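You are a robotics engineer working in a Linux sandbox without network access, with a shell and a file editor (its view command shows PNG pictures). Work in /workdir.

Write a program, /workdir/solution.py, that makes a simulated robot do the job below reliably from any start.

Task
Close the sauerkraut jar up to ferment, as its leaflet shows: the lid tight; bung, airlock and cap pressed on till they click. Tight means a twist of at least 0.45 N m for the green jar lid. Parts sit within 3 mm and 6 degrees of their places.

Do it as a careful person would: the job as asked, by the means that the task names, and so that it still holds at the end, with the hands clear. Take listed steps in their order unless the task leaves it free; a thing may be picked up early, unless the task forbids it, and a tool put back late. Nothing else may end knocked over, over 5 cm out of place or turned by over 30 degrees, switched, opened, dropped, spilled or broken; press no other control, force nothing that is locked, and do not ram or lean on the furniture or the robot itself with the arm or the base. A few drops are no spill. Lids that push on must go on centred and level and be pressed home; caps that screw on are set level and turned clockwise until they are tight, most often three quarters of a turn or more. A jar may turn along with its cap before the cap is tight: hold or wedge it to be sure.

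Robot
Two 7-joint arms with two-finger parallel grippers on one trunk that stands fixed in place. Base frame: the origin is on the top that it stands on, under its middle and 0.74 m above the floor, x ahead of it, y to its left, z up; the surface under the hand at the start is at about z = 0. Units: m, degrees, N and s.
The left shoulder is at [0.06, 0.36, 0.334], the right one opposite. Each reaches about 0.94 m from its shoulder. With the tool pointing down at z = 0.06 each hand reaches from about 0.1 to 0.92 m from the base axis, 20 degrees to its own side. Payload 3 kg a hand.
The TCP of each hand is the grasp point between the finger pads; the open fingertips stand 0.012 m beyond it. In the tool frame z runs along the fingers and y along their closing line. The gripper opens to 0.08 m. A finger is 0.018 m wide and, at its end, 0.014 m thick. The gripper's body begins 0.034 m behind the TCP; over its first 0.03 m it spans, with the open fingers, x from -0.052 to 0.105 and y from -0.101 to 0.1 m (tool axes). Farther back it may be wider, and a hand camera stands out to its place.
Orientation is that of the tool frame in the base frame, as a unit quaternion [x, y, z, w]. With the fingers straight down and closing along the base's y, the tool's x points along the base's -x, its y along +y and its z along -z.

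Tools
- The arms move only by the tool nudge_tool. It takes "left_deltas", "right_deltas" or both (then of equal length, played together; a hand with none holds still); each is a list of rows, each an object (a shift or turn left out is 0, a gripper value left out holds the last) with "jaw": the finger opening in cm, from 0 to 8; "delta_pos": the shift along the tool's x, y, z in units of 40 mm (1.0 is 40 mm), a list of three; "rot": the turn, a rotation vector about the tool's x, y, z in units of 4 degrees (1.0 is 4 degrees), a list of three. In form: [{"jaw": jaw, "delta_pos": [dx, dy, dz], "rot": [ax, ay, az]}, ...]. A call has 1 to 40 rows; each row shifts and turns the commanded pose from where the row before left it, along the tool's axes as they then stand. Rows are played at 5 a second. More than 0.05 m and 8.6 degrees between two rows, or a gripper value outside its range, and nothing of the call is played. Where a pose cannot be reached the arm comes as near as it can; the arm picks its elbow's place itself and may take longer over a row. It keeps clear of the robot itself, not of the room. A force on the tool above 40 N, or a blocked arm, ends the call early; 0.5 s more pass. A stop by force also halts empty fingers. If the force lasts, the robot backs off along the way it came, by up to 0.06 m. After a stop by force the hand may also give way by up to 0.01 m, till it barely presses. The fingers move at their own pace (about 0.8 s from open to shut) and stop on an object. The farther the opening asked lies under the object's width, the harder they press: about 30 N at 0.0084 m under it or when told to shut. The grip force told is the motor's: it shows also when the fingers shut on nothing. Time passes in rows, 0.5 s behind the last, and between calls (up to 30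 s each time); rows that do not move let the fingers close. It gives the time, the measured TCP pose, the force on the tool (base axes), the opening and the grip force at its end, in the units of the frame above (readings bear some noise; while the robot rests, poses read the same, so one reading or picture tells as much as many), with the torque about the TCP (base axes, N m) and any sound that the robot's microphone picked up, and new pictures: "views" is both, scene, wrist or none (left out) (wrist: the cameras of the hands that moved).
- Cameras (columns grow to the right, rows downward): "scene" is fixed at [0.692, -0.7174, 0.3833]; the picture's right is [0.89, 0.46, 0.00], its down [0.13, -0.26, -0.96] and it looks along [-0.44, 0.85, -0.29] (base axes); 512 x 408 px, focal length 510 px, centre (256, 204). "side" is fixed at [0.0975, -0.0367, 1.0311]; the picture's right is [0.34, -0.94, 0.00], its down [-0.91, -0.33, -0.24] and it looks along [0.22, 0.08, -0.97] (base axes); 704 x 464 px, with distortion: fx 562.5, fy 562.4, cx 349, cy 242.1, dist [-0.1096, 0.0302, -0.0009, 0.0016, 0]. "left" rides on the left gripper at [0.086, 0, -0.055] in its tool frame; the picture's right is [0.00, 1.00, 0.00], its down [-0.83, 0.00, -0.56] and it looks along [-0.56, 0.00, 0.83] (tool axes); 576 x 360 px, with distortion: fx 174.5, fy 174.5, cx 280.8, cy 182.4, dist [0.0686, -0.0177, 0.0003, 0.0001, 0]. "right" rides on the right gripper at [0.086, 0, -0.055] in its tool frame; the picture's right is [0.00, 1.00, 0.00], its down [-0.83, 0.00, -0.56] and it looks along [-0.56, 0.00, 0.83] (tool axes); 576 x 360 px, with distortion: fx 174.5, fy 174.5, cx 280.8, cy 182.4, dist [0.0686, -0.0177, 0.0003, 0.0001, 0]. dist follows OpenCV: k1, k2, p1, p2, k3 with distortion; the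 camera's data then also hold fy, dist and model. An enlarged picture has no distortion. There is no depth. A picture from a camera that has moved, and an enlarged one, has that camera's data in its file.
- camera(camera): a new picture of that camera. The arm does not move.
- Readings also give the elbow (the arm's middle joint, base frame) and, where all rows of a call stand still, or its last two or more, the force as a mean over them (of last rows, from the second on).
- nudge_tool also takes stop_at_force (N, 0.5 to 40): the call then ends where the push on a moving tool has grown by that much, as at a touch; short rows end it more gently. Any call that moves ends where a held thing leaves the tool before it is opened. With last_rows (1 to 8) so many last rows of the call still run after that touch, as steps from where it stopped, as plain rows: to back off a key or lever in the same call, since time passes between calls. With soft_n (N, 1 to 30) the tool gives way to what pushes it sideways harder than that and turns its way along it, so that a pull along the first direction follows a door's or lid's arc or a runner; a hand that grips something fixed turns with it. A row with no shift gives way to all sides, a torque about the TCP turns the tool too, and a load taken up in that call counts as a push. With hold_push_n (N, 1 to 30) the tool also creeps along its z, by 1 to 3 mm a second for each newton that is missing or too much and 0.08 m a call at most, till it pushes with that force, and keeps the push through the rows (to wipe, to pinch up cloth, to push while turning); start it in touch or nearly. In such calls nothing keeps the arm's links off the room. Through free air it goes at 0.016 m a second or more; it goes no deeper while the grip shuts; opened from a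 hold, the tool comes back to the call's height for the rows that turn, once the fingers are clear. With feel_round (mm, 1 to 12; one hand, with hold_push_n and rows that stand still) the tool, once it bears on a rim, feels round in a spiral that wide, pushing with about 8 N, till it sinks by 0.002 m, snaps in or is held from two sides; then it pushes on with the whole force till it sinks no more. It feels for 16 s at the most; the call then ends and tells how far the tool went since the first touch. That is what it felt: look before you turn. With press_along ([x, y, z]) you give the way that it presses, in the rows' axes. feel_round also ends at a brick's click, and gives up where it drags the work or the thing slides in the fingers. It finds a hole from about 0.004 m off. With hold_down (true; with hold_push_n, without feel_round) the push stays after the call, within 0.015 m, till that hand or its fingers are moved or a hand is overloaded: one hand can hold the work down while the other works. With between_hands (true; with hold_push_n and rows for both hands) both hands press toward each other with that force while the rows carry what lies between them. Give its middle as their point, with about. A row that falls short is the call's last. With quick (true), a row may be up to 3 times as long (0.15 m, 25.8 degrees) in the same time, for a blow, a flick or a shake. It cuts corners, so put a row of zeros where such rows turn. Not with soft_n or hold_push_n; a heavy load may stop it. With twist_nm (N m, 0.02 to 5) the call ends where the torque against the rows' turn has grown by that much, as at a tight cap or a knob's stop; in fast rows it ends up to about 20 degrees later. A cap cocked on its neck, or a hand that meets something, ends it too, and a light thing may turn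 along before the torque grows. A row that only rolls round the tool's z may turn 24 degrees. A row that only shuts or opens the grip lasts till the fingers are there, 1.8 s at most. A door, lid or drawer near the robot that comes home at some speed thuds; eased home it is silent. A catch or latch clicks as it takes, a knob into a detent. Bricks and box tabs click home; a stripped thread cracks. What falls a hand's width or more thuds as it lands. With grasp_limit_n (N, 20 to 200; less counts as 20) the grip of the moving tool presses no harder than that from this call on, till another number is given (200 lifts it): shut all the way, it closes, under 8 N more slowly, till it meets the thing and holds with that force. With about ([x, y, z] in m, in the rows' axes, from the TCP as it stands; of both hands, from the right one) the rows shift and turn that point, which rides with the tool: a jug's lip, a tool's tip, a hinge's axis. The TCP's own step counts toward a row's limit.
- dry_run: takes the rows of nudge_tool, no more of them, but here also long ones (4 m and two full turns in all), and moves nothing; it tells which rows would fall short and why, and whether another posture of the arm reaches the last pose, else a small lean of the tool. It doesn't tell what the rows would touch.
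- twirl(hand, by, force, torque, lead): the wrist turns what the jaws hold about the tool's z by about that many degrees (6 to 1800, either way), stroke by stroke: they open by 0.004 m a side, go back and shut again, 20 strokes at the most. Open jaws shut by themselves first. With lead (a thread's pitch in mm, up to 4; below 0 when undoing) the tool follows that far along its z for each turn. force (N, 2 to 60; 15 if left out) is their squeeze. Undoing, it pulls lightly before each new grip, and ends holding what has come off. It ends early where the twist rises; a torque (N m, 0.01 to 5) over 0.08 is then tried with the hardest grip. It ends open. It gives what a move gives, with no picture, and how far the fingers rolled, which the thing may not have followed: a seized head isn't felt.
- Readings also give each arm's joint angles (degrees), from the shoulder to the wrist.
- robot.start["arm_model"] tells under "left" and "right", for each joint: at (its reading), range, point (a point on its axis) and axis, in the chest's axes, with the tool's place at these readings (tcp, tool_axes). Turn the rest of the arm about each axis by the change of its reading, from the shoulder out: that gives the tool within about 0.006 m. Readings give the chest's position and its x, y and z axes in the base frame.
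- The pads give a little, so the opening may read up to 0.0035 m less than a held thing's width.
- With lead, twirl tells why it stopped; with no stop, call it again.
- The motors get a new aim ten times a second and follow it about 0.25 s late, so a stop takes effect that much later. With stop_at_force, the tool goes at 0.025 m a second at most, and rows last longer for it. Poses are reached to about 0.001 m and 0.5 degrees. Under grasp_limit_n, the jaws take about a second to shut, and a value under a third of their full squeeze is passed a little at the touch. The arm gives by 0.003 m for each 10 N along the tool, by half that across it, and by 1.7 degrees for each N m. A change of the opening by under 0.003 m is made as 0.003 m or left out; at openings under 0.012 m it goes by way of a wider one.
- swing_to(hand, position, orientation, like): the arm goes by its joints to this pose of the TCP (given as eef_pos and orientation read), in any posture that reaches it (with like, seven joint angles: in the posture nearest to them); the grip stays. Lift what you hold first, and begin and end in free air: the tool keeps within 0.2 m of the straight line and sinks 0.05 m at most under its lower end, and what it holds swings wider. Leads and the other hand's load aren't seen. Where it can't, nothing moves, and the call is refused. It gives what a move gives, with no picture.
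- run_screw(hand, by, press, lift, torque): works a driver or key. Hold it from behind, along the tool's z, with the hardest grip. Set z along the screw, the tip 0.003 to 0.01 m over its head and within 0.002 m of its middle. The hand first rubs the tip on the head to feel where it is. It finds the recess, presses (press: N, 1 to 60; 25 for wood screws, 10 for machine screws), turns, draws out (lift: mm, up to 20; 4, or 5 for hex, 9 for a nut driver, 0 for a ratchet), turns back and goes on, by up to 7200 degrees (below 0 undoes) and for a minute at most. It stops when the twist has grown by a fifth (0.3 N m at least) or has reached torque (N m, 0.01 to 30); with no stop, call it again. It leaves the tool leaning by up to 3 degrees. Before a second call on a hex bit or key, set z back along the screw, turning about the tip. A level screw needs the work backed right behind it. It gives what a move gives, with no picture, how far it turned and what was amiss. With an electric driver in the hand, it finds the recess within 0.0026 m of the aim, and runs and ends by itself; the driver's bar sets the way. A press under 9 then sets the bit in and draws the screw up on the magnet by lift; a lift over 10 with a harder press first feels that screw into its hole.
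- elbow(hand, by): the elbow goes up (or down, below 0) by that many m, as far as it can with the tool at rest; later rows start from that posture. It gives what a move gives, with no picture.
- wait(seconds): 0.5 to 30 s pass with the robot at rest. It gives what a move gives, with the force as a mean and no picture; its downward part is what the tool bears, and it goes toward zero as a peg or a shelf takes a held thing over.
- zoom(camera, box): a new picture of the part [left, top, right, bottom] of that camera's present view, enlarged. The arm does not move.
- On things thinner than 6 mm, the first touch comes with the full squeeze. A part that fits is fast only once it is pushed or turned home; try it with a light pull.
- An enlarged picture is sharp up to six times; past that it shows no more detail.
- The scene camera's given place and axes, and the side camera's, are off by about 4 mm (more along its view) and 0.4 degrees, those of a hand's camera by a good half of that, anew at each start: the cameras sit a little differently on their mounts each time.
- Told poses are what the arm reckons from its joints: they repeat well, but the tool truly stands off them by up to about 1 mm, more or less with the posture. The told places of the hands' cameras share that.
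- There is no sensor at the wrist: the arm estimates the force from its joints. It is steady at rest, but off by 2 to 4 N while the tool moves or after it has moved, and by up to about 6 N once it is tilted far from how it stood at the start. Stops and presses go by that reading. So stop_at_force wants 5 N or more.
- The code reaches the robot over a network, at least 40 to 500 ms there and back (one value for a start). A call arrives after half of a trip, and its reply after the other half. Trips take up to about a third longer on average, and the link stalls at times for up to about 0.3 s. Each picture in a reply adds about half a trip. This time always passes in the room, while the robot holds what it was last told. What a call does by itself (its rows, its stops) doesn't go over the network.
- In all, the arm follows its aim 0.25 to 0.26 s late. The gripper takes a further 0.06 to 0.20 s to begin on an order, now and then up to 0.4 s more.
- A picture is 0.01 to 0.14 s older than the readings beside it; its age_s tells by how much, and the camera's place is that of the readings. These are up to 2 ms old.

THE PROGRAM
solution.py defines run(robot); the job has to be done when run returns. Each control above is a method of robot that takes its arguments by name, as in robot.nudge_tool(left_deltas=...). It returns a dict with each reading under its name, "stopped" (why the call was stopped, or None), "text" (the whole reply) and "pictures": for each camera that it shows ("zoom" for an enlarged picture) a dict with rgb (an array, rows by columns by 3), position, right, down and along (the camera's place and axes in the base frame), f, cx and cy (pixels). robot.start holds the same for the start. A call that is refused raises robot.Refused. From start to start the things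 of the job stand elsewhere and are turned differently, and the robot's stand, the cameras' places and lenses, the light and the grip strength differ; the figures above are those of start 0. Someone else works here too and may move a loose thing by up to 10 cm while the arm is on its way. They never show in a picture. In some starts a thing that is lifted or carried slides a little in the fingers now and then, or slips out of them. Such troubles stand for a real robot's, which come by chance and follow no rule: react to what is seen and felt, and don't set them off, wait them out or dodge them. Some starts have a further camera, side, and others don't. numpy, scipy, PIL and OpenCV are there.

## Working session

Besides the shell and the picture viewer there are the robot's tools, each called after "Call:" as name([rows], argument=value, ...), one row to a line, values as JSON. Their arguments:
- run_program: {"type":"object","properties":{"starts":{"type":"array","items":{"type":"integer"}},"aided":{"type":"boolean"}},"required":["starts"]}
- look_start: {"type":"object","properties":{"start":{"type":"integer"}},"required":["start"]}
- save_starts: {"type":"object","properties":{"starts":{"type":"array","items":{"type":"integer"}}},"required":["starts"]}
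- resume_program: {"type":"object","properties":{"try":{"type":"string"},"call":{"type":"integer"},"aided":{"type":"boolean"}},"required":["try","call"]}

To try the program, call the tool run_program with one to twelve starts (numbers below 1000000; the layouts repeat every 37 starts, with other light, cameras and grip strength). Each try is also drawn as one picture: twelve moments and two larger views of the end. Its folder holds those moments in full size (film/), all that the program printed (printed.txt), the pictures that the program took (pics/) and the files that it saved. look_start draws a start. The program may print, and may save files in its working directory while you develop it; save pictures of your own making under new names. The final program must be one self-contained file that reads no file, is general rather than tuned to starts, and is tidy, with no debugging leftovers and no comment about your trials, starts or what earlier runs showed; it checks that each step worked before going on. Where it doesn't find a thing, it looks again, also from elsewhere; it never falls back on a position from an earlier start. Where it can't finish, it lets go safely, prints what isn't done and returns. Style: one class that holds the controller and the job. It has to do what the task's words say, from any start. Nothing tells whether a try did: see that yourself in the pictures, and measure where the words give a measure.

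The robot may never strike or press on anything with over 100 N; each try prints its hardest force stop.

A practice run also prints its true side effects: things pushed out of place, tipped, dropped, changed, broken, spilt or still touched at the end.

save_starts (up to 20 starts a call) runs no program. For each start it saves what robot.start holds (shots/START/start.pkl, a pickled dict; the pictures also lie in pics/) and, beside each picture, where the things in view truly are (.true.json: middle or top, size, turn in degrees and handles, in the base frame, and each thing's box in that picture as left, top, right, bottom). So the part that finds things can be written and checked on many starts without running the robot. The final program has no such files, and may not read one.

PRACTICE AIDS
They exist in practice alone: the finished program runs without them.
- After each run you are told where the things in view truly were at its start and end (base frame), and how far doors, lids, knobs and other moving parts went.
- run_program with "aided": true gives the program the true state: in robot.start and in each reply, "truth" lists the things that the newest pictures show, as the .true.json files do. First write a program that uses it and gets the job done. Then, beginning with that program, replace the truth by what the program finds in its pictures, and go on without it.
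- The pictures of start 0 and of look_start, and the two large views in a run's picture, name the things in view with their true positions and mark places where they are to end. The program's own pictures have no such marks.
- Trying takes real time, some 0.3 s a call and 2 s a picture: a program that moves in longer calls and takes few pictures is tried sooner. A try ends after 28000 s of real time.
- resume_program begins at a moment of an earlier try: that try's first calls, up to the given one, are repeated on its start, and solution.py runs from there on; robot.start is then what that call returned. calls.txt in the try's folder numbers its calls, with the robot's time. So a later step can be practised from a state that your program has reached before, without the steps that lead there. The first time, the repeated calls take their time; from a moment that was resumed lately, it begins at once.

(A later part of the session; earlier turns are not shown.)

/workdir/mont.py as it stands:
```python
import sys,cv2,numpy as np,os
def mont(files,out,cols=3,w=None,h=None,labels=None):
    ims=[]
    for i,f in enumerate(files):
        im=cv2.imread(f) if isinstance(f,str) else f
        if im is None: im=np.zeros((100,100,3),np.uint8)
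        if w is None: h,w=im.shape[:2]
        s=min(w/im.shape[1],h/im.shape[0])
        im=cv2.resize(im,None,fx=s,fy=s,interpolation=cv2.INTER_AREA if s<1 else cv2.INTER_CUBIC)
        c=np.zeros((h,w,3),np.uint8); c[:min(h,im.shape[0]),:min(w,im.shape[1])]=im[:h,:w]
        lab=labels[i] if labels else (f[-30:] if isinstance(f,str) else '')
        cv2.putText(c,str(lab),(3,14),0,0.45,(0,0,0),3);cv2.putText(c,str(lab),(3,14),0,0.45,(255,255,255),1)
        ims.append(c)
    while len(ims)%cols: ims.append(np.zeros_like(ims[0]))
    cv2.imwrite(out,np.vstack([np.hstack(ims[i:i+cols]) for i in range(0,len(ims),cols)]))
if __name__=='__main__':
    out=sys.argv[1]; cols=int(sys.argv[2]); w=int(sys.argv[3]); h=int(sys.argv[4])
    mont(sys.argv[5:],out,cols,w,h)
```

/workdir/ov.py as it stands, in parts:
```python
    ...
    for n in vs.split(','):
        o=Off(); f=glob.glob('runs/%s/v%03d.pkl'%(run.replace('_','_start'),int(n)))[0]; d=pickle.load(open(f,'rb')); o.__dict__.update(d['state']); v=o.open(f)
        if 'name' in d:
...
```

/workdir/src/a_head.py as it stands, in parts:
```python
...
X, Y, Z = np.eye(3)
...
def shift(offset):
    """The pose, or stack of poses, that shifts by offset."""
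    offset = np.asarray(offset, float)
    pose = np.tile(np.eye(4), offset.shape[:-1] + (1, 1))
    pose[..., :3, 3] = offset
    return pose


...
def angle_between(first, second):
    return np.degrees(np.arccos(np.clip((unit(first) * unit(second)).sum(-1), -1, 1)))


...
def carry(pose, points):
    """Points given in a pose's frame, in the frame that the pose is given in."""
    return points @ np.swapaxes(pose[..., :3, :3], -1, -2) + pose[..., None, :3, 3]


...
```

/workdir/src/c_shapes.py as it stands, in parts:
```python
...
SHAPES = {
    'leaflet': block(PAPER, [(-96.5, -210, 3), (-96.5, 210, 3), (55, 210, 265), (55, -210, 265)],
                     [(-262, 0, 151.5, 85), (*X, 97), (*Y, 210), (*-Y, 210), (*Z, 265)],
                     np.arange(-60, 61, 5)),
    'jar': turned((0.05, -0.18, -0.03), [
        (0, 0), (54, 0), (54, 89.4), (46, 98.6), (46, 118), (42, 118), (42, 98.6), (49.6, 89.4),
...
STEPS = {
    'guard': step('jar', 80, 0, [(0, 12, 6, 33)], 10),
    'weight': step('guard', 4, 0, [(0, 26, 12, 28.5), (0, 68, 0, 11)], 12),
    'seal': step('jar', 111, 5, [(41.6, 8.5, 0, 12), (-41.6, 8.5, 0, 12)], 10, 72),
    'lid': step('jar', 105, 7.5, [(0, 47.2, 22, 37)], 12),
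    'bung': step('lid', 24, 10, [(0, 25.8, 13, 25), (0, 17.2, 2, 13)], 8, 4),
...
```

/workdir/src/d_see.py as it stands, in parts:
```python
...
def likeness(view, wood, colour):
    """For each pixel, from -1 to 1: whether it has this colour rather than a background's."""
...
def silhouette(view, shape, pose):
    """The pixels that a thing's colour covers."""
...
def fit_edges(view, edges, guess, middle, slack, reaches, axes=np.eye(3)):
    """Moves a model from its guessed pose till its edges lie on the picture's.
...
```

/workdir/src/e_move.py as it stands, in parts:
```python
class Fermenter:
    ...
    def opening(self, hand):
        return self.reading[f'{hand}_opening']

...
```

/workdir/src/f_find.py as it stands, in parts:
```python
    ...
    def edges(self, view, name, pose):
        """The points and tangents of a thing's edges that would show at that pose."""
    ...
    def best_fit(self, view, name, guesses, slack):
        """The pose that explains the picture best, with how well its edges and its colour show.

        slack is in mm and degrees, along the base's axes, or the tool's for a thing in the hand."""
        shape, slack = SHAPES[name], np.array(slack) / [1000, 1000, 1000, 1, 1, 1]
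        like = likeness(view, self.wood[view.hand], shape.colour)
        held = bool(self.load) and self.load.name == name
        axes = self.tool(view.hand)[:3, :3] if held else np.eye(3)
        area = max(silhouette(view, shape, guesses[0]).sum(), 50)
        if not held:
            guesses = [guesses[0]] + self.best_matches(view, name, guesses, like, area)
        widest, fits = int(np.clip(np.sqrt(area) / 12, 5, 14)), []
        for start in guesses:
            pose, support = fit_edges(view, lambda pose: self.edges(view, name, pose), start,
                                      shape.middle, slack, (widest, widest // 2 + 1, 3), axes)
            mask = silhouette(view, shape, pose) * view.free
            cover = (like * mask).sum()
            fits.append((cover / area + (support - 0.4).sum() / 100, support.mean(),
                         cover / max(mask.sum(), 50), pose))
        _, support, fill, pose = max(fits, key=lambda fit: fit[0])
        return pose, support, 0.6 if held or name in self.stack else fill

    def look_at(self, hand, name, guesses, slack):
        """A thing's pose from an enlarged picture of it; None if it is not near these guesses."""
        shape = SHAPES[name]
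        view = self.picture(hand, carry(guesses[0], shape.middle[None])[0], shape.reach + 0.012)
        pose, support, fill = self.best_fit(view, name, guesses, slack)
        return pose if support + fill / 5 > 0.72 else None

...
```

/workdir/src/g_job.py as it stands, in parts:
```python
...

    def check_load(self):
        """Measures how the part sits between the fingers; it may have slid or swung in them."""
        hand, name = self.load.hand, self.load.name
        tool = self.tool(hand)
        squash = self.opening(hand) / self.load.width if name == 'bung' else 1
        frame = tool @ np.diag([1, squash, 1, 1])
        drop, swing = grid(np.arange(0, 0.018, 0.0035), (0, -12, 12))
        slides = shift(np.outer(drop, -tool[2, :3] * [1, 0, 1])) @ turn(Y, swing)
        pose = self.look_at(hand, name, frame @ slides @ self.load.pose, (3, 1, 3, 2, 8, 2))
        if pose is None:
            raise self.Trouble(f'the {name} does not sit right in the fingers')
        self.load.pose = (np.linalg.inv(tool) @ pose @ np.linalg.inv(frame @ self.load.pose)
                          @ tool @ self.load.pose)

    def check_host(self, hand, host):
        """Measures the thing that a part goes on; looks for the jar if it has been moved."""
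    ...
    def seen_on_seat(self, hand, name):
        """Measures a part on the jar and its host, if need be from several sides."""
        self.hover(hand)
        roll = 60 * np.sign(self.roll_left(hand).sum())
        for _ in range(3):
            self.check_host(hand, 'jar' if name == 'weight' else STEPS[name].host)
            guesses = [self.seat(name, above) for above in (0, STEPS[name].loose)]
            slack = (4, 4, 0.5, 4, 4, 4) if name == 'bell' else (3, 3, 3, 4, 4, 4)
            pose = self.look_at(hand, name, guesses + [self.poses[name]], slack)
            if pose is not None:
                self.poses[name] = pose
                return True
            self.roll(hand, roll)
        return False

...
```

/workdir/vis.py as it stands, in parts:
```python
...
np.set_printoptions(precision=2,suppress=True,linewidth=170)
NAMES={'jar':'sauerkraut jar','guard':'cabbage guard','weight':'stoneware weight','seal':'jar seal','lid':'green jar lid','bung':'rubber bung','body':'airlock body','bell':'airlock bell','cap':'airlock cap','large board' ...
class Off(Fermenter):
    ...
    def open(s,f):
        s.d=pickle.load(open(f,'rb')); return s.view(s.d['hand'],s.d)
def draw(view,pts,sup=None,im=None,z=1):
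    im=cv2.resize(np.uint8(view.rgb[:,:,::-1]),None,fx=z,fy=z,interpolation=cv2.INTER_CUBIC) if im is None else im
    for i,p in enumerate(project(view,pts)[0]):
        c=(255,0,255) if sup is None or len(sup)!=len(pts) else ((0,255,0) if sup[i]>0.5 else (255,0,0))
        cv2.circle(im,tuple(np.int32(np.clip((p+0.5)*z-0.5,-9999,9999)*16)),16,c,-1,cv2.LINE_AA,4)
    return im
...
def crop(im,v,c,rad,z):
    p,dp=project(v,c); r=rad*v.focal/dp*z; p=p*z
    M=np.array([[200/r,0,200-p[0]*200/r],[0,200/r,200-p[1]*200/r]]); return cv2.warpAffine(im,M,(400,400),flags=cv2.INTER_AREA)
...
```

View /workdir/m.png

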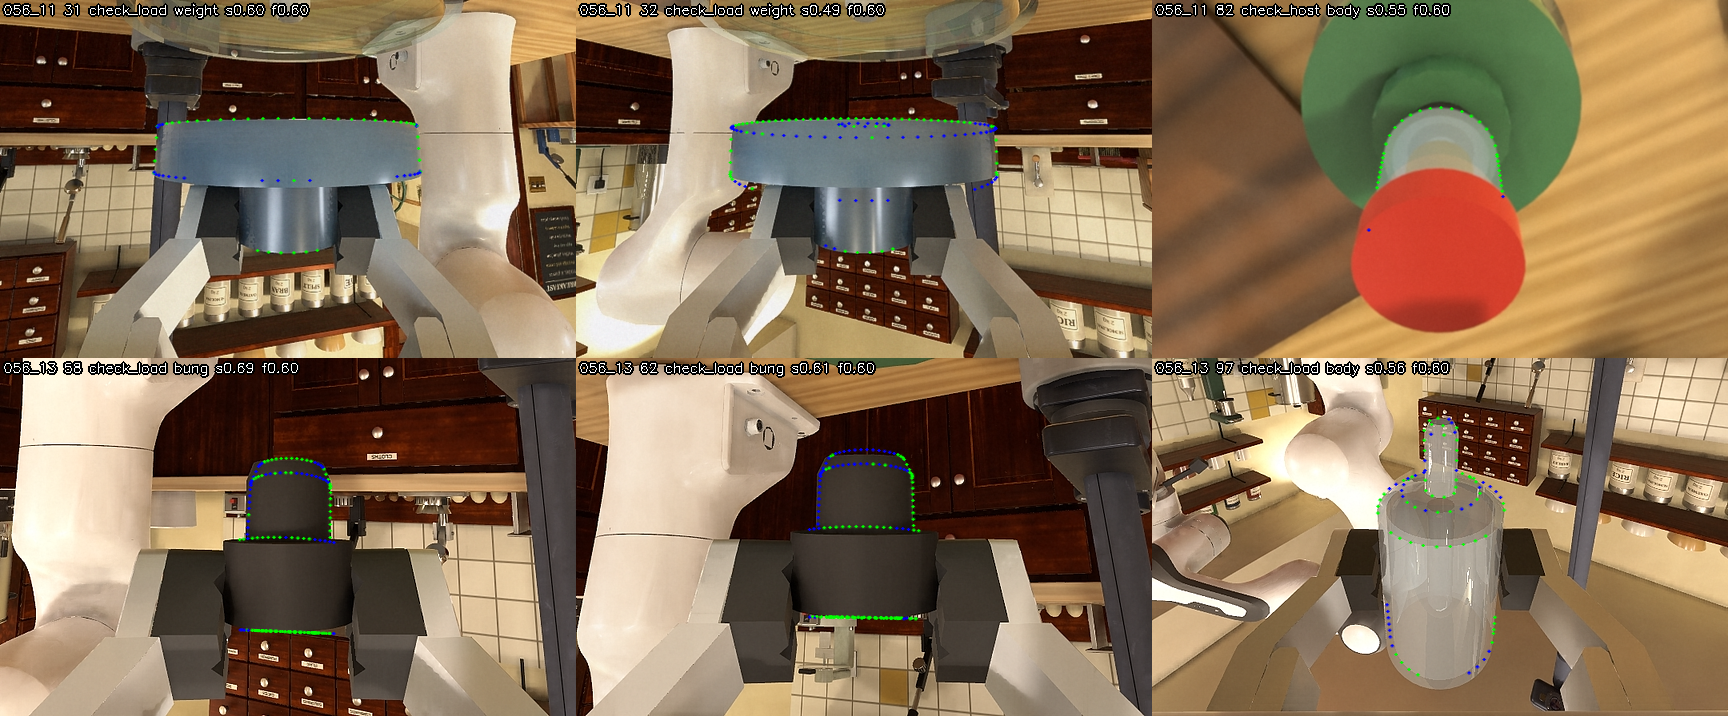

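```bash
cd /workdir; cat > t24.py <<'EOF'
# collects all first in-hand checks, with the fit from each guess
from vis import *
R=[]
for log in sorted(glob.glob('runs/0[3-9]*/log.txt')):
    run=os.path.dirname(log); first=True
    for l in open(log):
        if '] held' in l: first=True
        if ' check_load ' in l and ' err ' in l and first:
            first=False; n=int(l.split(' v')[1].split()[0]); f='%s/v%03d.pkl'%(run,n)
            if not os.path.exists(f): continue
            d=pickle.load(open(f,'rb'))
            if 'state' not in d or not d['state'].get('load'): continue
            R.append(f)
print(len(R)); pickle.dump(R,open('/tmp/loads.pkl','wb'))
out=[]
for f in R:
    o=Off(); d=pickle.load(open(f,'rb')); o.__dict__.update(d['state']); v=o.open(f); name=d['name']; shape=SHAPES[name]
    t=d['truth'][NAMES[name]]; slack=np.array(d['slack'])/[1000,1000,1000,1,1,1]
    like=likeness(v,o.wood[v.hand],shape.colour); G=d['guesses']; area=max(silhouette(v,shape,G[0]).sum(),50); w=int(np.clip(np.sqrt(area)/12,5,14)); fits=[]
    for g in G:
        p,s=fit_edges(v,lambda p:o.edges(v,name,p),g,shape.middle,slack,(w,w//2+1,3),d['tool'][:3,:3])
        m=silhouette(v,shape,p)*v.free; c=carry(p,shape.middle[None])[0]
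        fits.append(dict(cover=(like*m).sum()/area,edge=(s-0.4).sum()/100,sup=s.mean(),move=(c-carry(G[0],shape.middle[None])[0])@d['tool'][:3,:3]*1000,turn=angle_between(p[:3,2],G[0][:3,2]),err=(c-t['centre'])*1000,tilt=angle_between(p[:3,2],Z)))
    c0=carry(G[0],shape.middle[None])[0]; g=np.linalg.inv(d['state']['load'].pose)
    out.append(dict(f=f,name=name,fits=fits,err0=(c0-t['centre'])*1000,tilt0=angle_between(G[0][:3,2],Z),true_tilt=t['tilt'],grip=round(np.degrees(np.arctan2(-g[2,0],-g[2,2])))))
pickle.dump(out,open('/tmp/loadfits.pkl','wb'))
EOF
time python t24.py; cat > t25.py <<'EOF'
import pickle,numpy as np,sys
np.set_printoptions(precision=1,suppress=True,linewidth=200)
out=pickle.load(open('/tmp/loadfits.pkl','rb'))
for a,b in ((0,0),(0.01,0.005),(0.02,0.01),(0.04,0.02)):
    E=[]
    for o in out:
        F=max(o['fits'],key=lambda f:f['cover']+f['edge']-a*np.linalg.norm(f['move'])-b*f['turn']); o[a]=F
        E.append((np.linalg.norm(F['err']),abs(F['tilt']-o['true_tilt'])))
    E=np.array(E); print(a,b,len(E),E.mean(0),(E[:,0]>2.5).sum(),(E[:,1]>3).sum())
for o in out:
    if np.linalg.norm(o['err0'])>2.5 or abs(o['tilt0']-o['true_tilt'])>3 or any(np.linalg.norm(o[a]['err'])>2.5 or abs(o[a]['tilt']-o['true_tilt'])>3 or o[a]['sup']<0.62 for a in (0,0.02)):
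        print(o['f'][5:-4],o['name'],o['grip'],'prior',o['err0'],'%.0f/%d'%(o['tilt0'],o['true_tilt']),*['| %s t%.0f s%.2f sc%.2f'%(o[a]['err'],o[a]['tilt'],o[a]['sup'],o[a]['cover']+o[a]['edge']) for a in (0,0.02)])
EOF
python t25.py
```

```text
82
0 0 82 [1.1 0.7] 4 2
0.01 0.005 82 [1.  0.6] 3 1
0.02 0.01 82 [1.  0.6] 3 1
0.04 0.02 82 [1.  0.5] 3 0
046_start1/v055 bung 0 prior [ 0.3 -1.9  0.8] 0/0 | [ 0.5 -2.9  1.5] t1 s0.61 sc0.86 | [ 0.5 -2.7  1.5] t1 s0.61 sc0.86
046_start1/v061 body 60 prior [ 0.4  0.1 -0.9] 0/0 | [ 1.1  0.4 -0.2] t8 s0.61 sc0.26 | [ 1.1  0.4 -0.2] t8 s0.61 sc0.26
046_start3/v056 bung 0 prior [-0.3 -0.7  3.5] 0/2 | [-1.4 -2.1  1.3] t2 s0.70 sc0.97 | [-1.4 -2.1  1.3] t2 s0.70 sc0.97
046_start3/v063 body -90 prior [-1.3  0.9  2. ] 0/1 | [-1.4  0.1  0.3] t1 s0.71 sc0.48 | [-1.4  0.1  0.3] t1 s0.71 sc0.48
046_start3/v068 bell 0 prior [-0.3  3.7  1.8] 0/0 | [-1.6  0.2  0.8] t0 s0.99 sc0.48 | [-1.6  0.2  0.8] t0 s0.99 sc0.48
052_start1/v037 seal 0 prior [-1.2  1.2  2. ] 0/2 | [ 0.1  0.8 -0.8] t2 s0.88 sc0.68 | [ 0.1  0.8 -0.8] t2 s0.88 sc0.68
052_start11/v061 bung 0 prior [0.6 2.1 1. ] 0/0 | [0.7 1.5 2. ] t1 s0.63 sc0.87 | [0.7 1.5 2. ] t1 s0.63 sc0.87
056_start11/v031 weight 45 prior [-1.1 -0.4  0.5] 0/0 | [-0.4  0.   1. ] t1 s0.60 sc0.84 | [-0.4  0.   1. ] t1 s0.60 sc0.84
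056_start13/v058 bung 45 prior [ 0.3 -0.3  0.1] 0/2 | [ 3.8 -2.5  1.3] t12 s0.69 sc1.16 | [-0.1 -0.8  0.5] t4 s0.71 sc1.13
056_start13/v097 body 75 prior [ 0.1 -0.4 -1.6] 0/1 | [-0.9 -0.1 -0.4] t3 s0.56 sc0.51 | [-0.9 -0.1 -0.4] t3 s0.56 sc0.51
056_start21/v058 bung 45 prior [ 0.2 -0.3  1.2] 0/0 | [ 1.1 -0.4  0.4] t0 s0.58 sc0.94 | [ 1.1 -0.4  0.4] t0 s0.58 sc0.94
real	0m27.366s
user	0m26.760s
sys	0m0.158s
```

```bash
cd /workdir; cat > t26.py <<'EOF'
from vis import *
R=[f for f in pickle.load(open('/tmp/loads.pkl','rb')) if pickle.load(open(f,'rb'))['name']=='bung']
shape=SHAPES['bung']; ims=[]
for f in R:
    o=Off(); d=pickle.load(open(f,'rb')); o.__dict__.update(d['state']); v=o.open(f); t=d['truth'][NAMES['bung']]; T=d['tool']; res=[]
    g=np.linalg.inv(o.load.pose)
    for sy,sx in ((d['opening']/o.load.width,1),((d['opening']+.001)/o.load.width,1),((d['opening']+.002)/o.load.width,1),(d['opening']/o.load.width,1.1),((d['opening']+.001)/o.load.width,1.1)):
        G=T@np.diag([sx,sy,1,1])@o.load.pose
        p,s=max((fit_edges(v,lambda p:o.edges(v,'bung',p),shift(-Z*k)@G,shape.middle,np.array([.003,.001,.003,2,8,2]),(8,5,3),T[:3,:3]) for k in (0,.0035)),key=lambda r:r[1].mean())
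        res.append('%s %.2f'%(np.round((carry(p,shape.middle[None])[0]-t['centre'])@T[:3,:3]*1000,1),s.mean()))
        if len(res)==1: P,D=o.edges(v,'bung',p); ims.append(crop(draw(v,P,s,z=2),v,carry(p,shape.middle[None])[0],0.022,2))
    print(f[5:-4],round(np.degrees(np.arctan2(-g[2,0],-g[2,2]))),'%.1f'%(d['opening']*1000),np.round((carry(T@o.load.pose,shape.middle[None])[0]-t['centre'])@T[:3,:3]*1000,1),*res,sep=' | ')
mont(ims,'m.png',5,330,330,[f[5:-4] for f in R])
EOF
python t26.py
```

```text
046_start1/v055 | 0 | 19.1 | [ 2.1 -0.8 -0.9] | [ 2.9 -0.6 -1.5] 0.61 | [ 1.5 -0.6 -0.7] 0.70 | [ 0.8 -0.7 -0.3] 0.71 | [ 1.3 -0.6 -0.3] 0.60 | [-0.5 -0.6  0.8] 0.65
046_start3/v056 | 0 | 19.7 | [ 0.6  0.1 -3.3] | [ 2.4  0.9 -1.3] 0.70 | [ 1.2  1.  -0.6] 0.79 | [ 0.5  1.1 -0.1] 0.81 | [ 0.8  0.8 -0. ] 0.64 | [-0.7  0.9  1. ] 0.74
046_start4/v062 | 0 | 19.6 | [-1.  -0.   0.8] | [ 0.5  1.3 -0.6] 0.67 | [-0.3  1.4 -0.1] 0.74 | [-0.9  1.3  0.3] 0.70 | [-0.8  1.4  0.5] 0.61 | [-2.6  1.4  1.6] 0.70
052_start1/v057 | 0 | 19.3 | [ 0.5 -1.2 -0.2] | [ 0.8 -0.9 -0.6] 0.72 | [ 0.  -0.8 -0.1] 0.79 | [-0.5 -0.9  0.3] 0.70 | [-0.5 -1.   0.5] 0.63 | [-2.3 -0.9  1.6] 0.75
052_start11/v061 | 0 | 19.0 | [ 1.8 -0.2 -1. ] | [ 2.9  0.  -2.6] 0.63 | [ 0.2  0.1 -1.1] 0.76 | [-0.5  0.  -0.7] 0.80 | [ 0.2 -0.1 -0.7] 0.48 | [ 0.4 -0.  -0.9] 0.60
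052_start2/v062 | 0 | 20.0 | [-0.   1.2 -0.1] | [ 0.5  1.3 -0.6] 0.72 | [-0.3  1.4 -0.1] 0.80 | [-0.8  1.3  0.3] 0.74 | [-0.6  1.2  0.4] 0.64 | [-2.4  1.3  1.4] 0.77
056_start11/v060 | 0 | 19.4 | [ 0.  -0.3 -0.4] | [-0.3 -0.1 -0.4] 0.81 | [-0.9 -0.1  0. ] 0.73 | [-1.8 -0.1  0.6] 0.62 | [-2.5 -0.1  1.2] 0.78 | [-3.4 -0.1  1.7] 0.79
056_start13/v058 | 45 | 19.9 | [ 0.3  0.2 -0.4] | [-0.2  0.7 -0.6] 0.71 | [-0.1  0.3 -0.4] 0.74 | [-0.6  0.3  0.1] 0.72 | [ 0.6  0.4 -0.8] 0.57 | [ 0.5  0.3 -0.9] 0.61
056_start13/v091 | 0 | 20.3 | [ 0.5  0.4 -1.6] | [ 0.4  0.4 -0.7] 0.79 | [-0.2  0.4 -0.2] 0.77 | [-0.5  0.2 -0. ] 0.66 | [-1.5  0.3  0.8] 0.72 | [-2.5  0.4  1.5] 0.80
056_start21/v058 | 45 | 19.6 | [-0.4  0.5 -1.2] | [ 0.6  0.1 -1.1] 0.58 | [ 0.6  0.5 -1. ] 0.65 | [ 0.4  0.7 -0.8] 0.61 | [-2.3 -0.   1. ] 0.55 | [-2.3  0.7  1.1] 0.60
056_start31/v077 | 0 | 19.9 | [ 0.5  0.1 -0.1] | [ 1.2  0.3 -0.2] 0.70 | [0.3 0.4 0.3] 0.80 | [-0.3  0.5  0.7] 0.79 | [-0.1  0.3  0.8] 0.65 | [-1.8  0.4  1.8] 0.74
```

View /workdir/m.png

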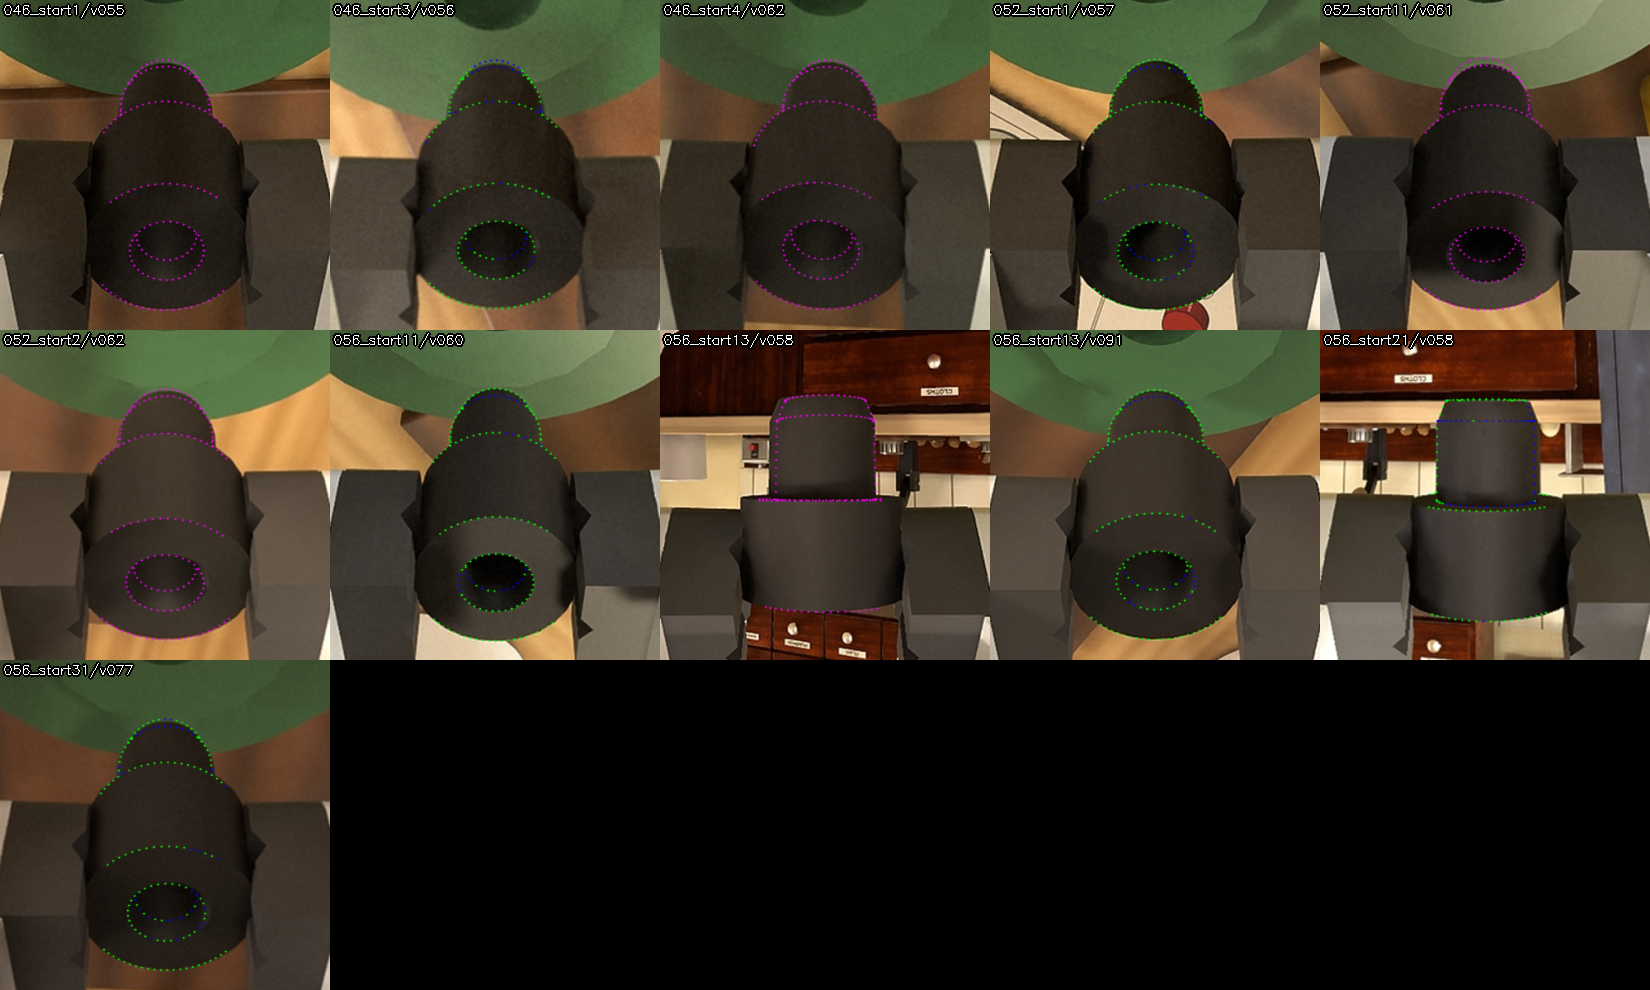

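```bash
cd /workdir; python - <<'EOF'
p='src/g_job.py'; t=open(p).read()
t=t.replace("squash = self.opening(hand) / self.load.width if name == 'bung' else 1","squash = (self.opening(hand) + 0.0013) / self.load.width if name == 'bung' else 1")
t=t.replace("self.check_host(hand, 'jar' if name == 'weight' else STEPS[name].host)","self.check_host(hand, {'weight': 'jar', 'cap': 'lid'}.get(name, STEPS[name].host))")
open(p,'w').write(t)
p='src/f_find.py'; t=open(p).read()
old=t[t.index("            cover = (like * mask).sum()"):t.index("    def look_at(")]
new='''            cover = (like * mask).sum()
            strayed = (30 * np.linalg.norm(np.diff(carry(np.array([pose, guesses[0]]), shape.middle[None]), axis=0))
                       + 0.015 * angle_between(pose[:3, 2], guesses[0][:3, 2]))
            fits.append((cover / area + (support - 0.4).sum() / 100 - held * strayed, support.mean(),
                         cover / max(mask.sum(), 50), pose))
        _, support, fill, pose = max(fits, key=lambda fit: fit[0])
        return pose, support, 1 if held else 0.6 if name in self.stack else fill

'''
t=t.replace(old,new); open(p,'w').write(t)
EOF
awk '/\[201 248\] \* run down/,/=== add bung/' runs/056_start31/log.txt | grep -v MOVED | cut -c1-150 | head -24; awk '/=== add body/,0' runs/056_start31/log.txt | grep -v MOVED | cut -c1-150 | head -40
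```

```text
[201 248] * run down False 229 17/12/4 8/9/1 13/11/1 -10/10/1 0/10/0 10/10/2 13/13/4 3/11/1 11/10/2 22/11/1 10/10/1 -9/13/3 -3/10/4 -1/14/3 6/13/2 4/1
[202 248] !! GUARD [0. 8.]
[207 255] v50 check_host jar NO sup 0.40 fill 0.60 at [276.4 109.6  60.1] tilt 0.1 err [-38.6  31.6   1.1] 0 0.1s
[213 263] v52 search lid NO sup 0.54 fill 0.60 at [312.3  80.2 137.8] tilt 0.0 err [-2.7  2.2 10.8] 0 0.1s
[214 263] v53 search lid NO sup 0.34 fill 0.60 at [476.4 127.3 138.5] tilt 0.0 err [161.4  49.3  11.5] 0 0.1s
[215 263] v54 search lid NO sup 0.32 fill 0.60 at [447.4 -11.4 138.6] tilt 0.0 err [132.4 -89.4  11.6] 0 0.1s
[219 266] v56 search lid NO sup 0.44 fill 0.60 at [310.   74.9 138.3] tilt 0.0 err [-5.  -3.1 11.3] 0 0.1s
[220 266] v57 search lid NO sup 0.27 fill 0.60 at [497.1 111.9 138.7] tilt 0.0 err [182.1  33.9  11.7] 0 0.1s
[224 270] v59 search lid NO sup 0.45 fill 0.60 at [314.7  82.2 137.9] tilt 0.0 err [-0.3  4.2 10.9] 0 0.1s
[225 270] v60 search lid NO sup 0.23 fill 0.60 at [475.1 139.1 138.5] tilt 0.0 err [160.1  61.1  11.5] 0 0.1s
[229 273] v62 search lid NO sup 0.34 fill 0.60 at [315.5  75.1 138.2] tilt 0.0 err [ 0.5 -2.9 11.2] 0 0.1s
[236 284] v64 search lid NO sup 0.29 fill 0.60 at [315.2  69.8 138.4] tilt 0.0 err [ 0.2 -8.2 11.4] 0 0.1s
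[252 307] * TROUBLE Trouble('the lid is nowhere to be seen') 
[252 307] === add lid
[257 315] v69 check_host jar OK sup 0.62 fill 0.60 at [315.7  77.5  60.1] tilt 0.0 err [ 0.7 -0.5  1.1] 0 0.1s
[258 315] v70 seen_on_seat lid OK sup 0.91 fill 0.60 at [315.2  77.8 127.5] tilt 0.2 err [ 0.2 -0.2  0.5] 0 0.2s
[258 315] * off seat lid True [0.6 2.9 0.2]
[262 320] * PEEK v71 [-1.2  1.3] 0.57 0.93 [-1.  8.]
[265 324] * grip lid 229 jar -151 rel 234
[287 348] * run down True 0 3/8/0 1/8/0 5/13/2 9/12/3 14/12/2 9/11/2 -11/13/0 0/13/1 8/9/2 7/10/4 2/13/2 5/12/1 12/8/0 14/12/1 17/12/0
[301 361] * TWIST True 13 8/11/3 6/12/1 4/11/1 -1/10/1 5/11/1 26/10/0 32/15/2 41/17/0 42/20/0 51/24/2 64/22/3 72/21/3 z 140.4 jar -151 rel 117
[307 367] v72 check_host jar OK sup 0.91 fill 0.60 at [315.1  77.3  60.7] tilt 0.1 err [ 1.1 -0.7  1.7] 0 0.1s
[308 367] v73 seen_on_seat lid OK sup 0.91 fill 0.60 at [314.8  77.3 123.8] tilt 0.3 err [ 0.8 -0.7  0.8] 0 0.1s
[308 367] * off seat lid True [ 0.2 -1.3  0.2]
[356 433] === add body
[363 446] v81 inspect body NO sup 0.00 fill -0.80 at [314.5  73.2  37.7] tilt 180.0 err [314.5 -48.8  19.7] 90 0.6s
[369 456] v83 search body NO sup 0.35 fill -0.10 at [32.4 32.7 41.3] tilt 177.5 err [ 32.4 -89.3  23.3] 90 0.8s
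[373 459] v85 search body NO sup 0.30 fill 0.76 at [ 90.4 297.5  25.2] tilt 53.4 err [ 90.4 175.5   7.2] 90 0.7s
[377 463] v87 search body NO sup 0.51 fill -0.19 at [ 722.2 -121.6   20.9] tilt 94.6 err [ 722.2 -243.6    2.9] 90 0.7s
[384 475] v89 search body NO sup 0.50 fill -0.10 at [ 613.3 -115.9   26.5] tilt 51.9 err [ 613.3 -237.9    8.5] 90 0.8s
[385 475] v90 search body NO sup 0.77 fill -0.71 at [328.3  65.2  22.4] tilt 89.9 err [328.3 -56.8   4.4] 90 0.6s
[391 485] v92 search body NO sup 0.32 fill -0.10 at [600.1 277.4  24.7] tilt 51.6 err [600.1 155.4   6.7] 90 0.8s
[392 485] v93 search body OK sup 0.86 fill -0.56 at [328.7  86.   22.2] tilt 90.7 err [328.7 -36.    4.2] 90 0.6s
[396 493] v94 inspect body NO sup 0.00 fill -0.27 at [303.2  83.1  25.7] tilt 59.2 err [303.2 -38.9   7.7] 90 0.7s
[402 501] v96 search body NO sup 0.46 fill -0.18 at [32.1 32.6 22.8] tilt 88.9 err [ 32.1 -89.4   4.8] 90 0.8s
[409 508] v99 search body NO sup 0.55 fill -0.21 at [ 722.7 -101.2   21. ] tilt 82.0 err [ 722.7 -223.2    3. ] 90 0.7s
[413 512] v101 search body NO sup 0.34 fill -0.08 at [610.3 276.5  41.4] tilt 175.8 err [610.3 154.5  23.4] 90 0.7s
[414 512] v102 search body NO sup 0.00 fill -0.40 at [313.8 109.2  42. ] tilt 180.0 err [313.8 -12.8  24. ] 90 0.7s
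[415 512] v103 search body NO sup 0.00 fill -0.15 at [289.6  -5.9  26.4] tilt 59.2 err [ 289.6 -127.9    8.4] 90 0.6s
[416 512] v104 search body NO sup 0.49 fill -0.41 at [303.4 120.   42.2] tilt 178.0 err [303.4  -2.   24.2] 90 0.7s
[417 512] v105 search body NO sup 0.35 fill -0.31 at [281.9  91.3 154.5] tilt 52.1 err [281.9 -30.7 136.5] 90 0.8s
[424 526] v107 search body NO sup 0.50 fill -0.10 at [ 614.4 -115.9   26.4] tilt 52.4 err [ 614.4 -237.9    8.4] 90 0.8s
[425 526] v108 search body NO sup 0.74 fill -0.72 at [328.8  64.4  22.4] tilt 89.8 err [328.8 -57.6   4.4] 90 0.6s
[431 536] v110 search body NO sup 0.22 fill 0.90 at [105.4 383.8  27.3] tilt 61.3 err [105.4 261.8   9.3] 90 0.8s
[432 536] v111 search body NO sup 0.34 fill 0.89 at [103.6 368.2  24.4] tilt 65.4 err [103.6 246.2   6.4] 90 0.7s
[433 536] v112 search body NO sup 0.34 fill 0.62 at [524.9 281.2  23.5] tilt 86.2 err [524.9 159.2   5.5] 90 0.8s
[434 536] v113 search body NO sup 0.33 fill 0.88 at [ 99.4 406.7  26.5] tilt 62.2 err [ 99.4 284.7   8.5] 90 0.8s
[438 543] v115 search body NO sup 0.33 fill 0.85 at [550.7 278.1  27.2] tilt 56.0 err [550.7 156.1   9.2] 90 0.8s
[439 543] v116 search body NO sup 0.45 fill 0.81 at [619.3 279.3  28.1] tilt 64.9 err [619.3 157.3  10.1] 90 0.8s
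[440 543] v117 search body NO sup 0.34 fill 0.86 at [572.6 279.5  29.4] tilt 61.2 err [572.6 157.5  11.4] 90 0.8s
[441 543] v118 search body NO sup 0.32 fill 0.32 at [508.  276.5  25.2] tilt 59.3 err [508.  154.5   7.2] 90 0.7s
[447 555] v120 search body NO sup 0.24 fill 0.90 at [  23.2 -266.4   22.9] tilt 92.6 err [  23.2 -388.4    4.9] 90 0.7s
[448 555] v121 search body NO sup 0.23 fill 0.89 at [  96.6 -404.7   22.1] tilt 94.1 err [  96.6 -526.7    4.1] 90 0.7s
[449 555] v122 search body NO sup 0.36 fill 0.87 at [  52.9 -309.5   23.3] tilt 90.2 err [  52.9 -431.5    5.3] 90 0.7s
[450 555] v123 search body NO sup 0.22 fill 0.83 at [ 115.7 -381.2   26.6] tilt 57.0 err [ 115.7 -503.2    8.6] 90 0.7s
[454 561] v125 search body NO sup 0.34 fill 0.86 at [ 543.6 -125.5   25.9] tilt 57.9 err [ 543.6 -247.5    7.9] 90 0.6s
[455 561] v126 search body NO sup 0.53 fill 0.84 at [ 627.9 -125.4   25.9] tilt 66.1 err [ 627.9 -247.4    7.9] 90 0.7s
[456 561] v127 search body NO sup 0.33 fill 0.87 at [ 567.8 -125.3   27.1] tilt 64.1 err [ 567.8 -247.3    9.1] 90 0.7s
[456 561] * TROUBLE Trouble('the body is nowhere to be seen') 
[456 561] === add body
[461 573] v128 inspect body NO sup 0.00 fill -0.29 at [303.   89.3  25.7] tilt 59.2 err [303.  -32.7   7.7] 90 0.5s
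[467 582] v130 search body NO sup 0.43 fill -0.17 at [33.  32.4 22.8] tilt 88.0 err [ 33.  -89.6   4.8] 90 0.8s
[474 589] v133 search body NO sup 0.54 fill -0.21 at [ 724.2 -102.3   19.9] tilt 82.0 err [ 724.2 -224.3    1.9] 90 0.7s
[478 593] v135 search body NO sup 0.62 fill -0.44 at [323.4 114.   43.4] tilt 177.9 err [323.4  -8.   25.4] 90 0.6s
```

```bash
cd /workdir; ./lg 056_start31 170 | sed -n '/=== add seal/,/=== add lid/p'; ./lg 056_start21 170 | sed -n '/=== add bung/,/=== add body/p'; ./lg 056_start21 170 | sed -n '/=== add cap/,$p' | head -12
```

```text
[84 110] === add seal
[90 120] v33 inspect seal OK sup 0.96 fill 0.45 at [362.3 462.4  15. ] tilt 0.4 err [ 0.3  0.4 -0. ] 0 0.3s
[90 120] take seal left tcp [-8.4 40.7  8. ] tilt 0 open 0.0205 [-43.3  -1.2  17.6 168.8  -0.1  12.4 -14. ]
[94 127] v34 take seal OK sup 0.96 fill 0.41 at [362.9 461.9  15.1] tilt 0.3 err [ 0.9 -0.1  0.1] 0 0.1s
[99 136] held 0.0084 29.0
[102 140] v35 check_load seal OK sup 0.88 fill 0.60 at [286.5 110.9 152.1] tilt 0.4 err [-0.5 -0.1  0.1] 0 0.3s
[102 140]   in hand moved [0.5 0.7 0.1] [0.  0.1 0. ]
[103 140] v36 check_host jar OK sup 0.80 fill 0.60 at [286.3 111.8  59.5] tilt 0.1 err [ 0.3 -0.2  0.5] 0 0.1s
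[106 144]     left {'stop_at_force': 6} stopped in row 2  F F [-0.3  0.5 -0.8] T [0.12, 0.14, 0.14] at [324.6  97.  130.5]
[109 146] v37 check_load seal OK sup 0.88 fill 0.60 at [285.5 111.5 153.3] tilt 0.2 err [-0.5 -0.5  0.3] 0 0.3s
[109 146]   in hand moved [-0.8 -0.1  0.1] [-0.3  0.   0. ]
[110 146] v38 check_host jar OK sup 0.82 fill 0.60 at [286.  111.6  59.4] tilt 0.1 err [-0.  -0.4  0.4] 0 0.1s
[113 151]     left {'stop_at_force': 6} stopped in row 2  F F [ 0.8 -0.1  0.4] T [-0.12, 0.08, -0.19] at [325.   97.2 130.5]
[116 154] v39 check_load seal OK sup 0.88 fill 0.60 at [286.  112.2 153.2] tilt 0.5 err [-0.  -0.8  0.2] 1 0.3s
[116 154]   in hand moved [-0. -0. -0.] [-0.2 -0.1  0. ]
[117 154] v40 check_host jar OK sup 0.80 fill 0.60 at [286.3 111.3  59.6] tilt 0.0 err [ 0.3 -0.7  0.6] 0 0.1s
[120 158]     left {'stop_at_force': 6} stopped in row 5  F F [-0.3 -2.6  0.7] T [0.23, -0.01, -0.04] at [327.   97.6 125.6]
[120 158] * let go [2.  6.2 0.1]
[126 165] v41 check_host jar OK sup 0.80 fill 0.60 at [286.4 111.8  59.2] tilt 0.1 err [ 0.4 -0.2  0.2] 0 0.1s
[127 165] v42 seen_on_seat seal OK sup 0.95 fill 0.60 at [288.2 111.7 122.1] tilt 1.7 err [ 0.2 -0.3  0.1] 2 0.1s
[127 165] * off seat seal True [2.  4.9 1.7]
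[137 178] * press [-1.5  0.7 25.3] 0.1
[140 181] now guard [ 0  0 97] t0 weight [ 0 -1 98] t0 seal [  1   0 117] t0
[140 181] === add lid
[241 413] === add bung
[247 426] v54 inspect bung OK sup 0.84 fill 0.72 at [447.6 -64.1  12.9] tilt 179.8 err [-0.4 -0.1 -0.1] 180 1.0s
[247 426] * LAY ANEW bung
[247 426] take bung right tcp [ 0.8 -2.9 -1. ] tilt 135 open 0.0292 [  8.4  16.7  24.7 141.5 109.7  26.5  28. ]
[251 464] v55 take bung OK sup 0.87 fill 0.69 at [447.5 -64.   13.1] tilt 179.8 err [-0.5  0.   0.1] 180 0.1s
[256 476] held 0.0118 14.4
[259 490]     right {'stop_at_force': 6} stopped in row 31  hand): the force on the tool passed its limit F [-1.1 -1.7 -2.3] T [0.31, -0.06, -0.1] at [ 352.7 -430.5   25.
[259 490] * let go [ 427.5 -107.1  105.1]
[260 490] !! MOVED bung [0.362, -0.422, 0.018] 105 -> [0.361, -0.422, 0.014] 100
[261 491] !! MOVED bung [0.361, -0.422, 0.014] 100 -> [0.353, -0.416, 0.012] 90
[265 498] v56 inspect bung OK sup 0.88 fill 0.80 at [ 352.9 -416.4   12.1] tilt 90.0 err [-0.1 -0.4  0.1] 90 1.1s
[265 498] take bung right tcp [-6.  0. 24.] tilt 45 open 0.0378 [ 37.8  12.  -31.2 151.1 -27.5  57.1 -20. ]
[269 508] v57 take bung OK sup 0.76 fill 0.82 at [ 353.4 -416.4   12.4] tilt 90.0 err [ 0.4 -0.4  0.4] 90 0.1s
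[274 520] held 0.0196 9.4
[278 528] v58 check_load bung NO sup 0.58 fill 0.60 at [323.1  -2.4 184.4] tilt 0.3 err [ 1.1 -0.4  0.4] 0 0.3s
[278 528] * TROUBLE Trouble('the bung does not sit right in the fingers') 
[278 528] === add bung
[281 532] v59 check_load bung OK sup 0.65 fill 0.60 at [322.5  -1.5 184.3] tilt 0.3 err [0.5 0.5 0.3] 0 0.3s
[281 532]   in hand moved [ 0.8 -0.5  0.2] [-0.1  0.   0.1]
[282 532] v60 check_host lid OK sup 0.89 fill 0.60 at [322.5  -2.5 123.5] tilt 0.1 err [-0.5 -0.5 -0.5] 0 0.1s
[285 541]     right {'stop_at_force': 6} stopped in row 9  F F [-0.1  2.5 -2.7] T [-0.19, -0.41, 0.33] at [328.1   0.5 160.3]
[285 541] * let go [0.8 6.6 0.1]
[291 550] v61 check_host lid OK sup 0.86 fill 0.60 at [322.4  -2.5 123.5] tilt 0.1 err [-0.6  0.5 -0.5] 0 0.1s
[292 550] v62 seen_on_seat bung OK sup 0.85 fill 0.60 at [322.6  -2.4 148.6] tilt 0.3 err [-0.4  0.6  0.6] 0 0.2s
[292 550] * off seat bung True [0.3 7.2 0.3]
[300 566]     right {}  ['heard: snap'] F [-1.7  2.4 17.3] T [0.06, -0.12, 0.05] at [322.4  -2.9 166.2]
[300 566] * press [-1.7  2.4 17.3] 0.2
[303 571] now guard [ 0  1 97] t0 weight [-1  0 98] t0 bung [  0   0 142] t1
[303 571] === add body
[374 697] === add cap
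[378 703] v75 inspect cap OK sup 0.97 fill 0.82 at [ 281.2 -119.3   13.1] tilt 19.8 err [ 0.2 -0.3  0.1] 20 0.7s
[378 703] take cap right tcp [-0.  0. 15.] tilt 0 open 0.054000000000000006 [101.   17.2 -29.5 149.4 135.  -15.6 -74. ]
[385 718] v76 take cap OK sup 0.95 fill 0.66 at [ 281.2 -119.    13.2] tilt 19.7 err [0.2 0.  0.2] 20 0.1s
[390 729] held 0.0409 20.7
[390 729] * TROUBLE Trouble('the right arm has no free way') 
[391 732] === add cap
[392 735]    refused swing_to right [ 66.7 -18.1   3.1 145.3  74.5  17.4 -49.1] it found no way there; nothing moved
[399 747] v77 check_load cap OK sup 0.99 fill 0.60 at [322.8  -2.5 244.9] tilt 0.0 err [-0.2 -0.5 -0.1] 0 0.3s
[399 747]   in hand moved [-0.7  0.1  0.1] [-0.1 -0.1  0. ]
[400 747] v78 check_host body OK sup 0.74 fill 0.60 at [322.3  -3.3 172. ] tilt 0.3 err [-0.7 -0.3 -0. ] 0 0.1s
[403 755]     right {'stop_at_force': 6} stopped in row 10  F F [-0.8  0.9  0. ] T [-0.1, -0.02, 0.02] at [322.1  -3.8 216.4]
```

```bash
cd /workdir; for d in runs/046_* runs/052_* runs/056_*; do echo "$d $(grep 'take seal' $d/log.txt | grep tcp | tail -1 | cut -d' ' -f3-13) | $(grep 'off seat seal' $d/log.txt | tail -1 | cut -d' ' -f7-) | $(grep -c 'check_load seal' $d/log.txt)"; done; cat > t27.py <<'EOF'
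from vis import *
ims=[];L=[]
for log in sorted(glob.glob('runs/0[45][26]_*/log.txt')):
    run=os.path.dirname(log); t=open(log).read()
    if '=== add lid' not in t: continue
    l=[l for l in t[t.index('=== add lid'):].split('\n') if 'check_host jar' in l][0]
    o=Off(); f='%s/v%03d.pkl'%(run,int(l.split(' v')[1].split()[0])); d=pickle.load(open(f,'rb')); o.__dict__.update(d['state']); v=o.open(f)
    jar=d['result']; o.poses['jar']=jar
    p,s=fit_edges(v,lambda p:o.edges(v,'seal',p),jar@shift(Z*.111),Z*.006,np.array([.002,.002,.0005,.5,.5,.5]),(8,5,3))
    print(run,(p[:3,3]-carry(jar,Z[None]*.111)[0])*1000,'%.2f'%s.mean(),len(s),np.subtract(d['truth']['jar seal']['centre'],d['truth']['sauerkraut jar']['centre'])*1000)
EOF
python t27.py
```

```text
runs/046_start1 take seal left tcp [41.6  0.4 12. ] tilt 0 | True [0.7 4.2 1.5] | 1
runs/046_start3 take seal left tcp [ -3.2 -41.5  12. ] tilt | True [1.3 5.3 0.4] | 1
runs/046_start4 take seal left tcp [26.9 31.7 14. ] tilt 0 open | True [0.8 4.3 2.1] | 1
runs/052_start1 take seal left tcp [-36.8 -19.5  12. ] tilt 0 | True [2.2 6.  0.8] | 1
runs/052_start11 take seal left tcp [ -7.5 -40.9  14. ] tilt | True [0.6 5.2 0.2] | 1
runs/052_start2 take seal left tcp [ 4.8 41.3 14. ] tilt 0 | True [1.  5.7 0.6] | 1
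runs/052_start21 take seal left tcp [ 38.5 -15.7  14. ] tilt | True [0.8 5.9 0.8] | 1
runs/056_start11 take seal left tcp [-40.9   7.6  14. ] | True [0.6 3.8 0.4] | 1
runs/056_start13 take seal left tcp [-40.4 -10.1  14. ] tilt 0 | True [0.5 5.3 0.3] | 1
runs/056_start21 take seal left tcp [24.9 33.3 14. ] tilt 0 open | True [0.6 5.3 0.2] | 1
runs/056_start31 take seal left tcp [-8.4 40.7  8. ] tilt 0 | True [2.  4.9 1.7] | 3
runs/046_start1 [ 0.28 -0.29  0.19] 0.86 46 [ 0.  0. 58.]
runs/046_start3 [-0.33 -0.75  0.  ] 0.82 40 [-1. -1. 58.]
runs/046_start4 [-0.85 -0.02  0.1 ] 0.85 42 [-1.  0. 58.]
runs/052_start1 [-0.    0.06 -0.22] 0.72 47 [-2.  0. 58.]
runs/052_start11 [-0.01  0.1   0.1 ] 0.85 48 [ 0.  0. 58.]
runs/052_start2 [ 0.13 -0.08 -0.2 ] 0.85 104 [ 0.  0. 58.]
runs/052_start21 [-0.65  0.37 -0.01] 0.80 47 [ 0.  0. 58.]
runs/056_start11 [-0.36 -0.18 -0.08] 0.83 58 [ 0.  0. 58.]
runs/056_start13 [-0.17 -0.07 -0.01] 0.80 50 [ 0.  0. 58.]
runs/056_start21 [-0.33 -0.    0.11] 0.69 48 [ 0. -1. 58.]
runs/056_start31 [0.32 0.28 0.05] 0.76 46 [ 1.  0. 58.]
```

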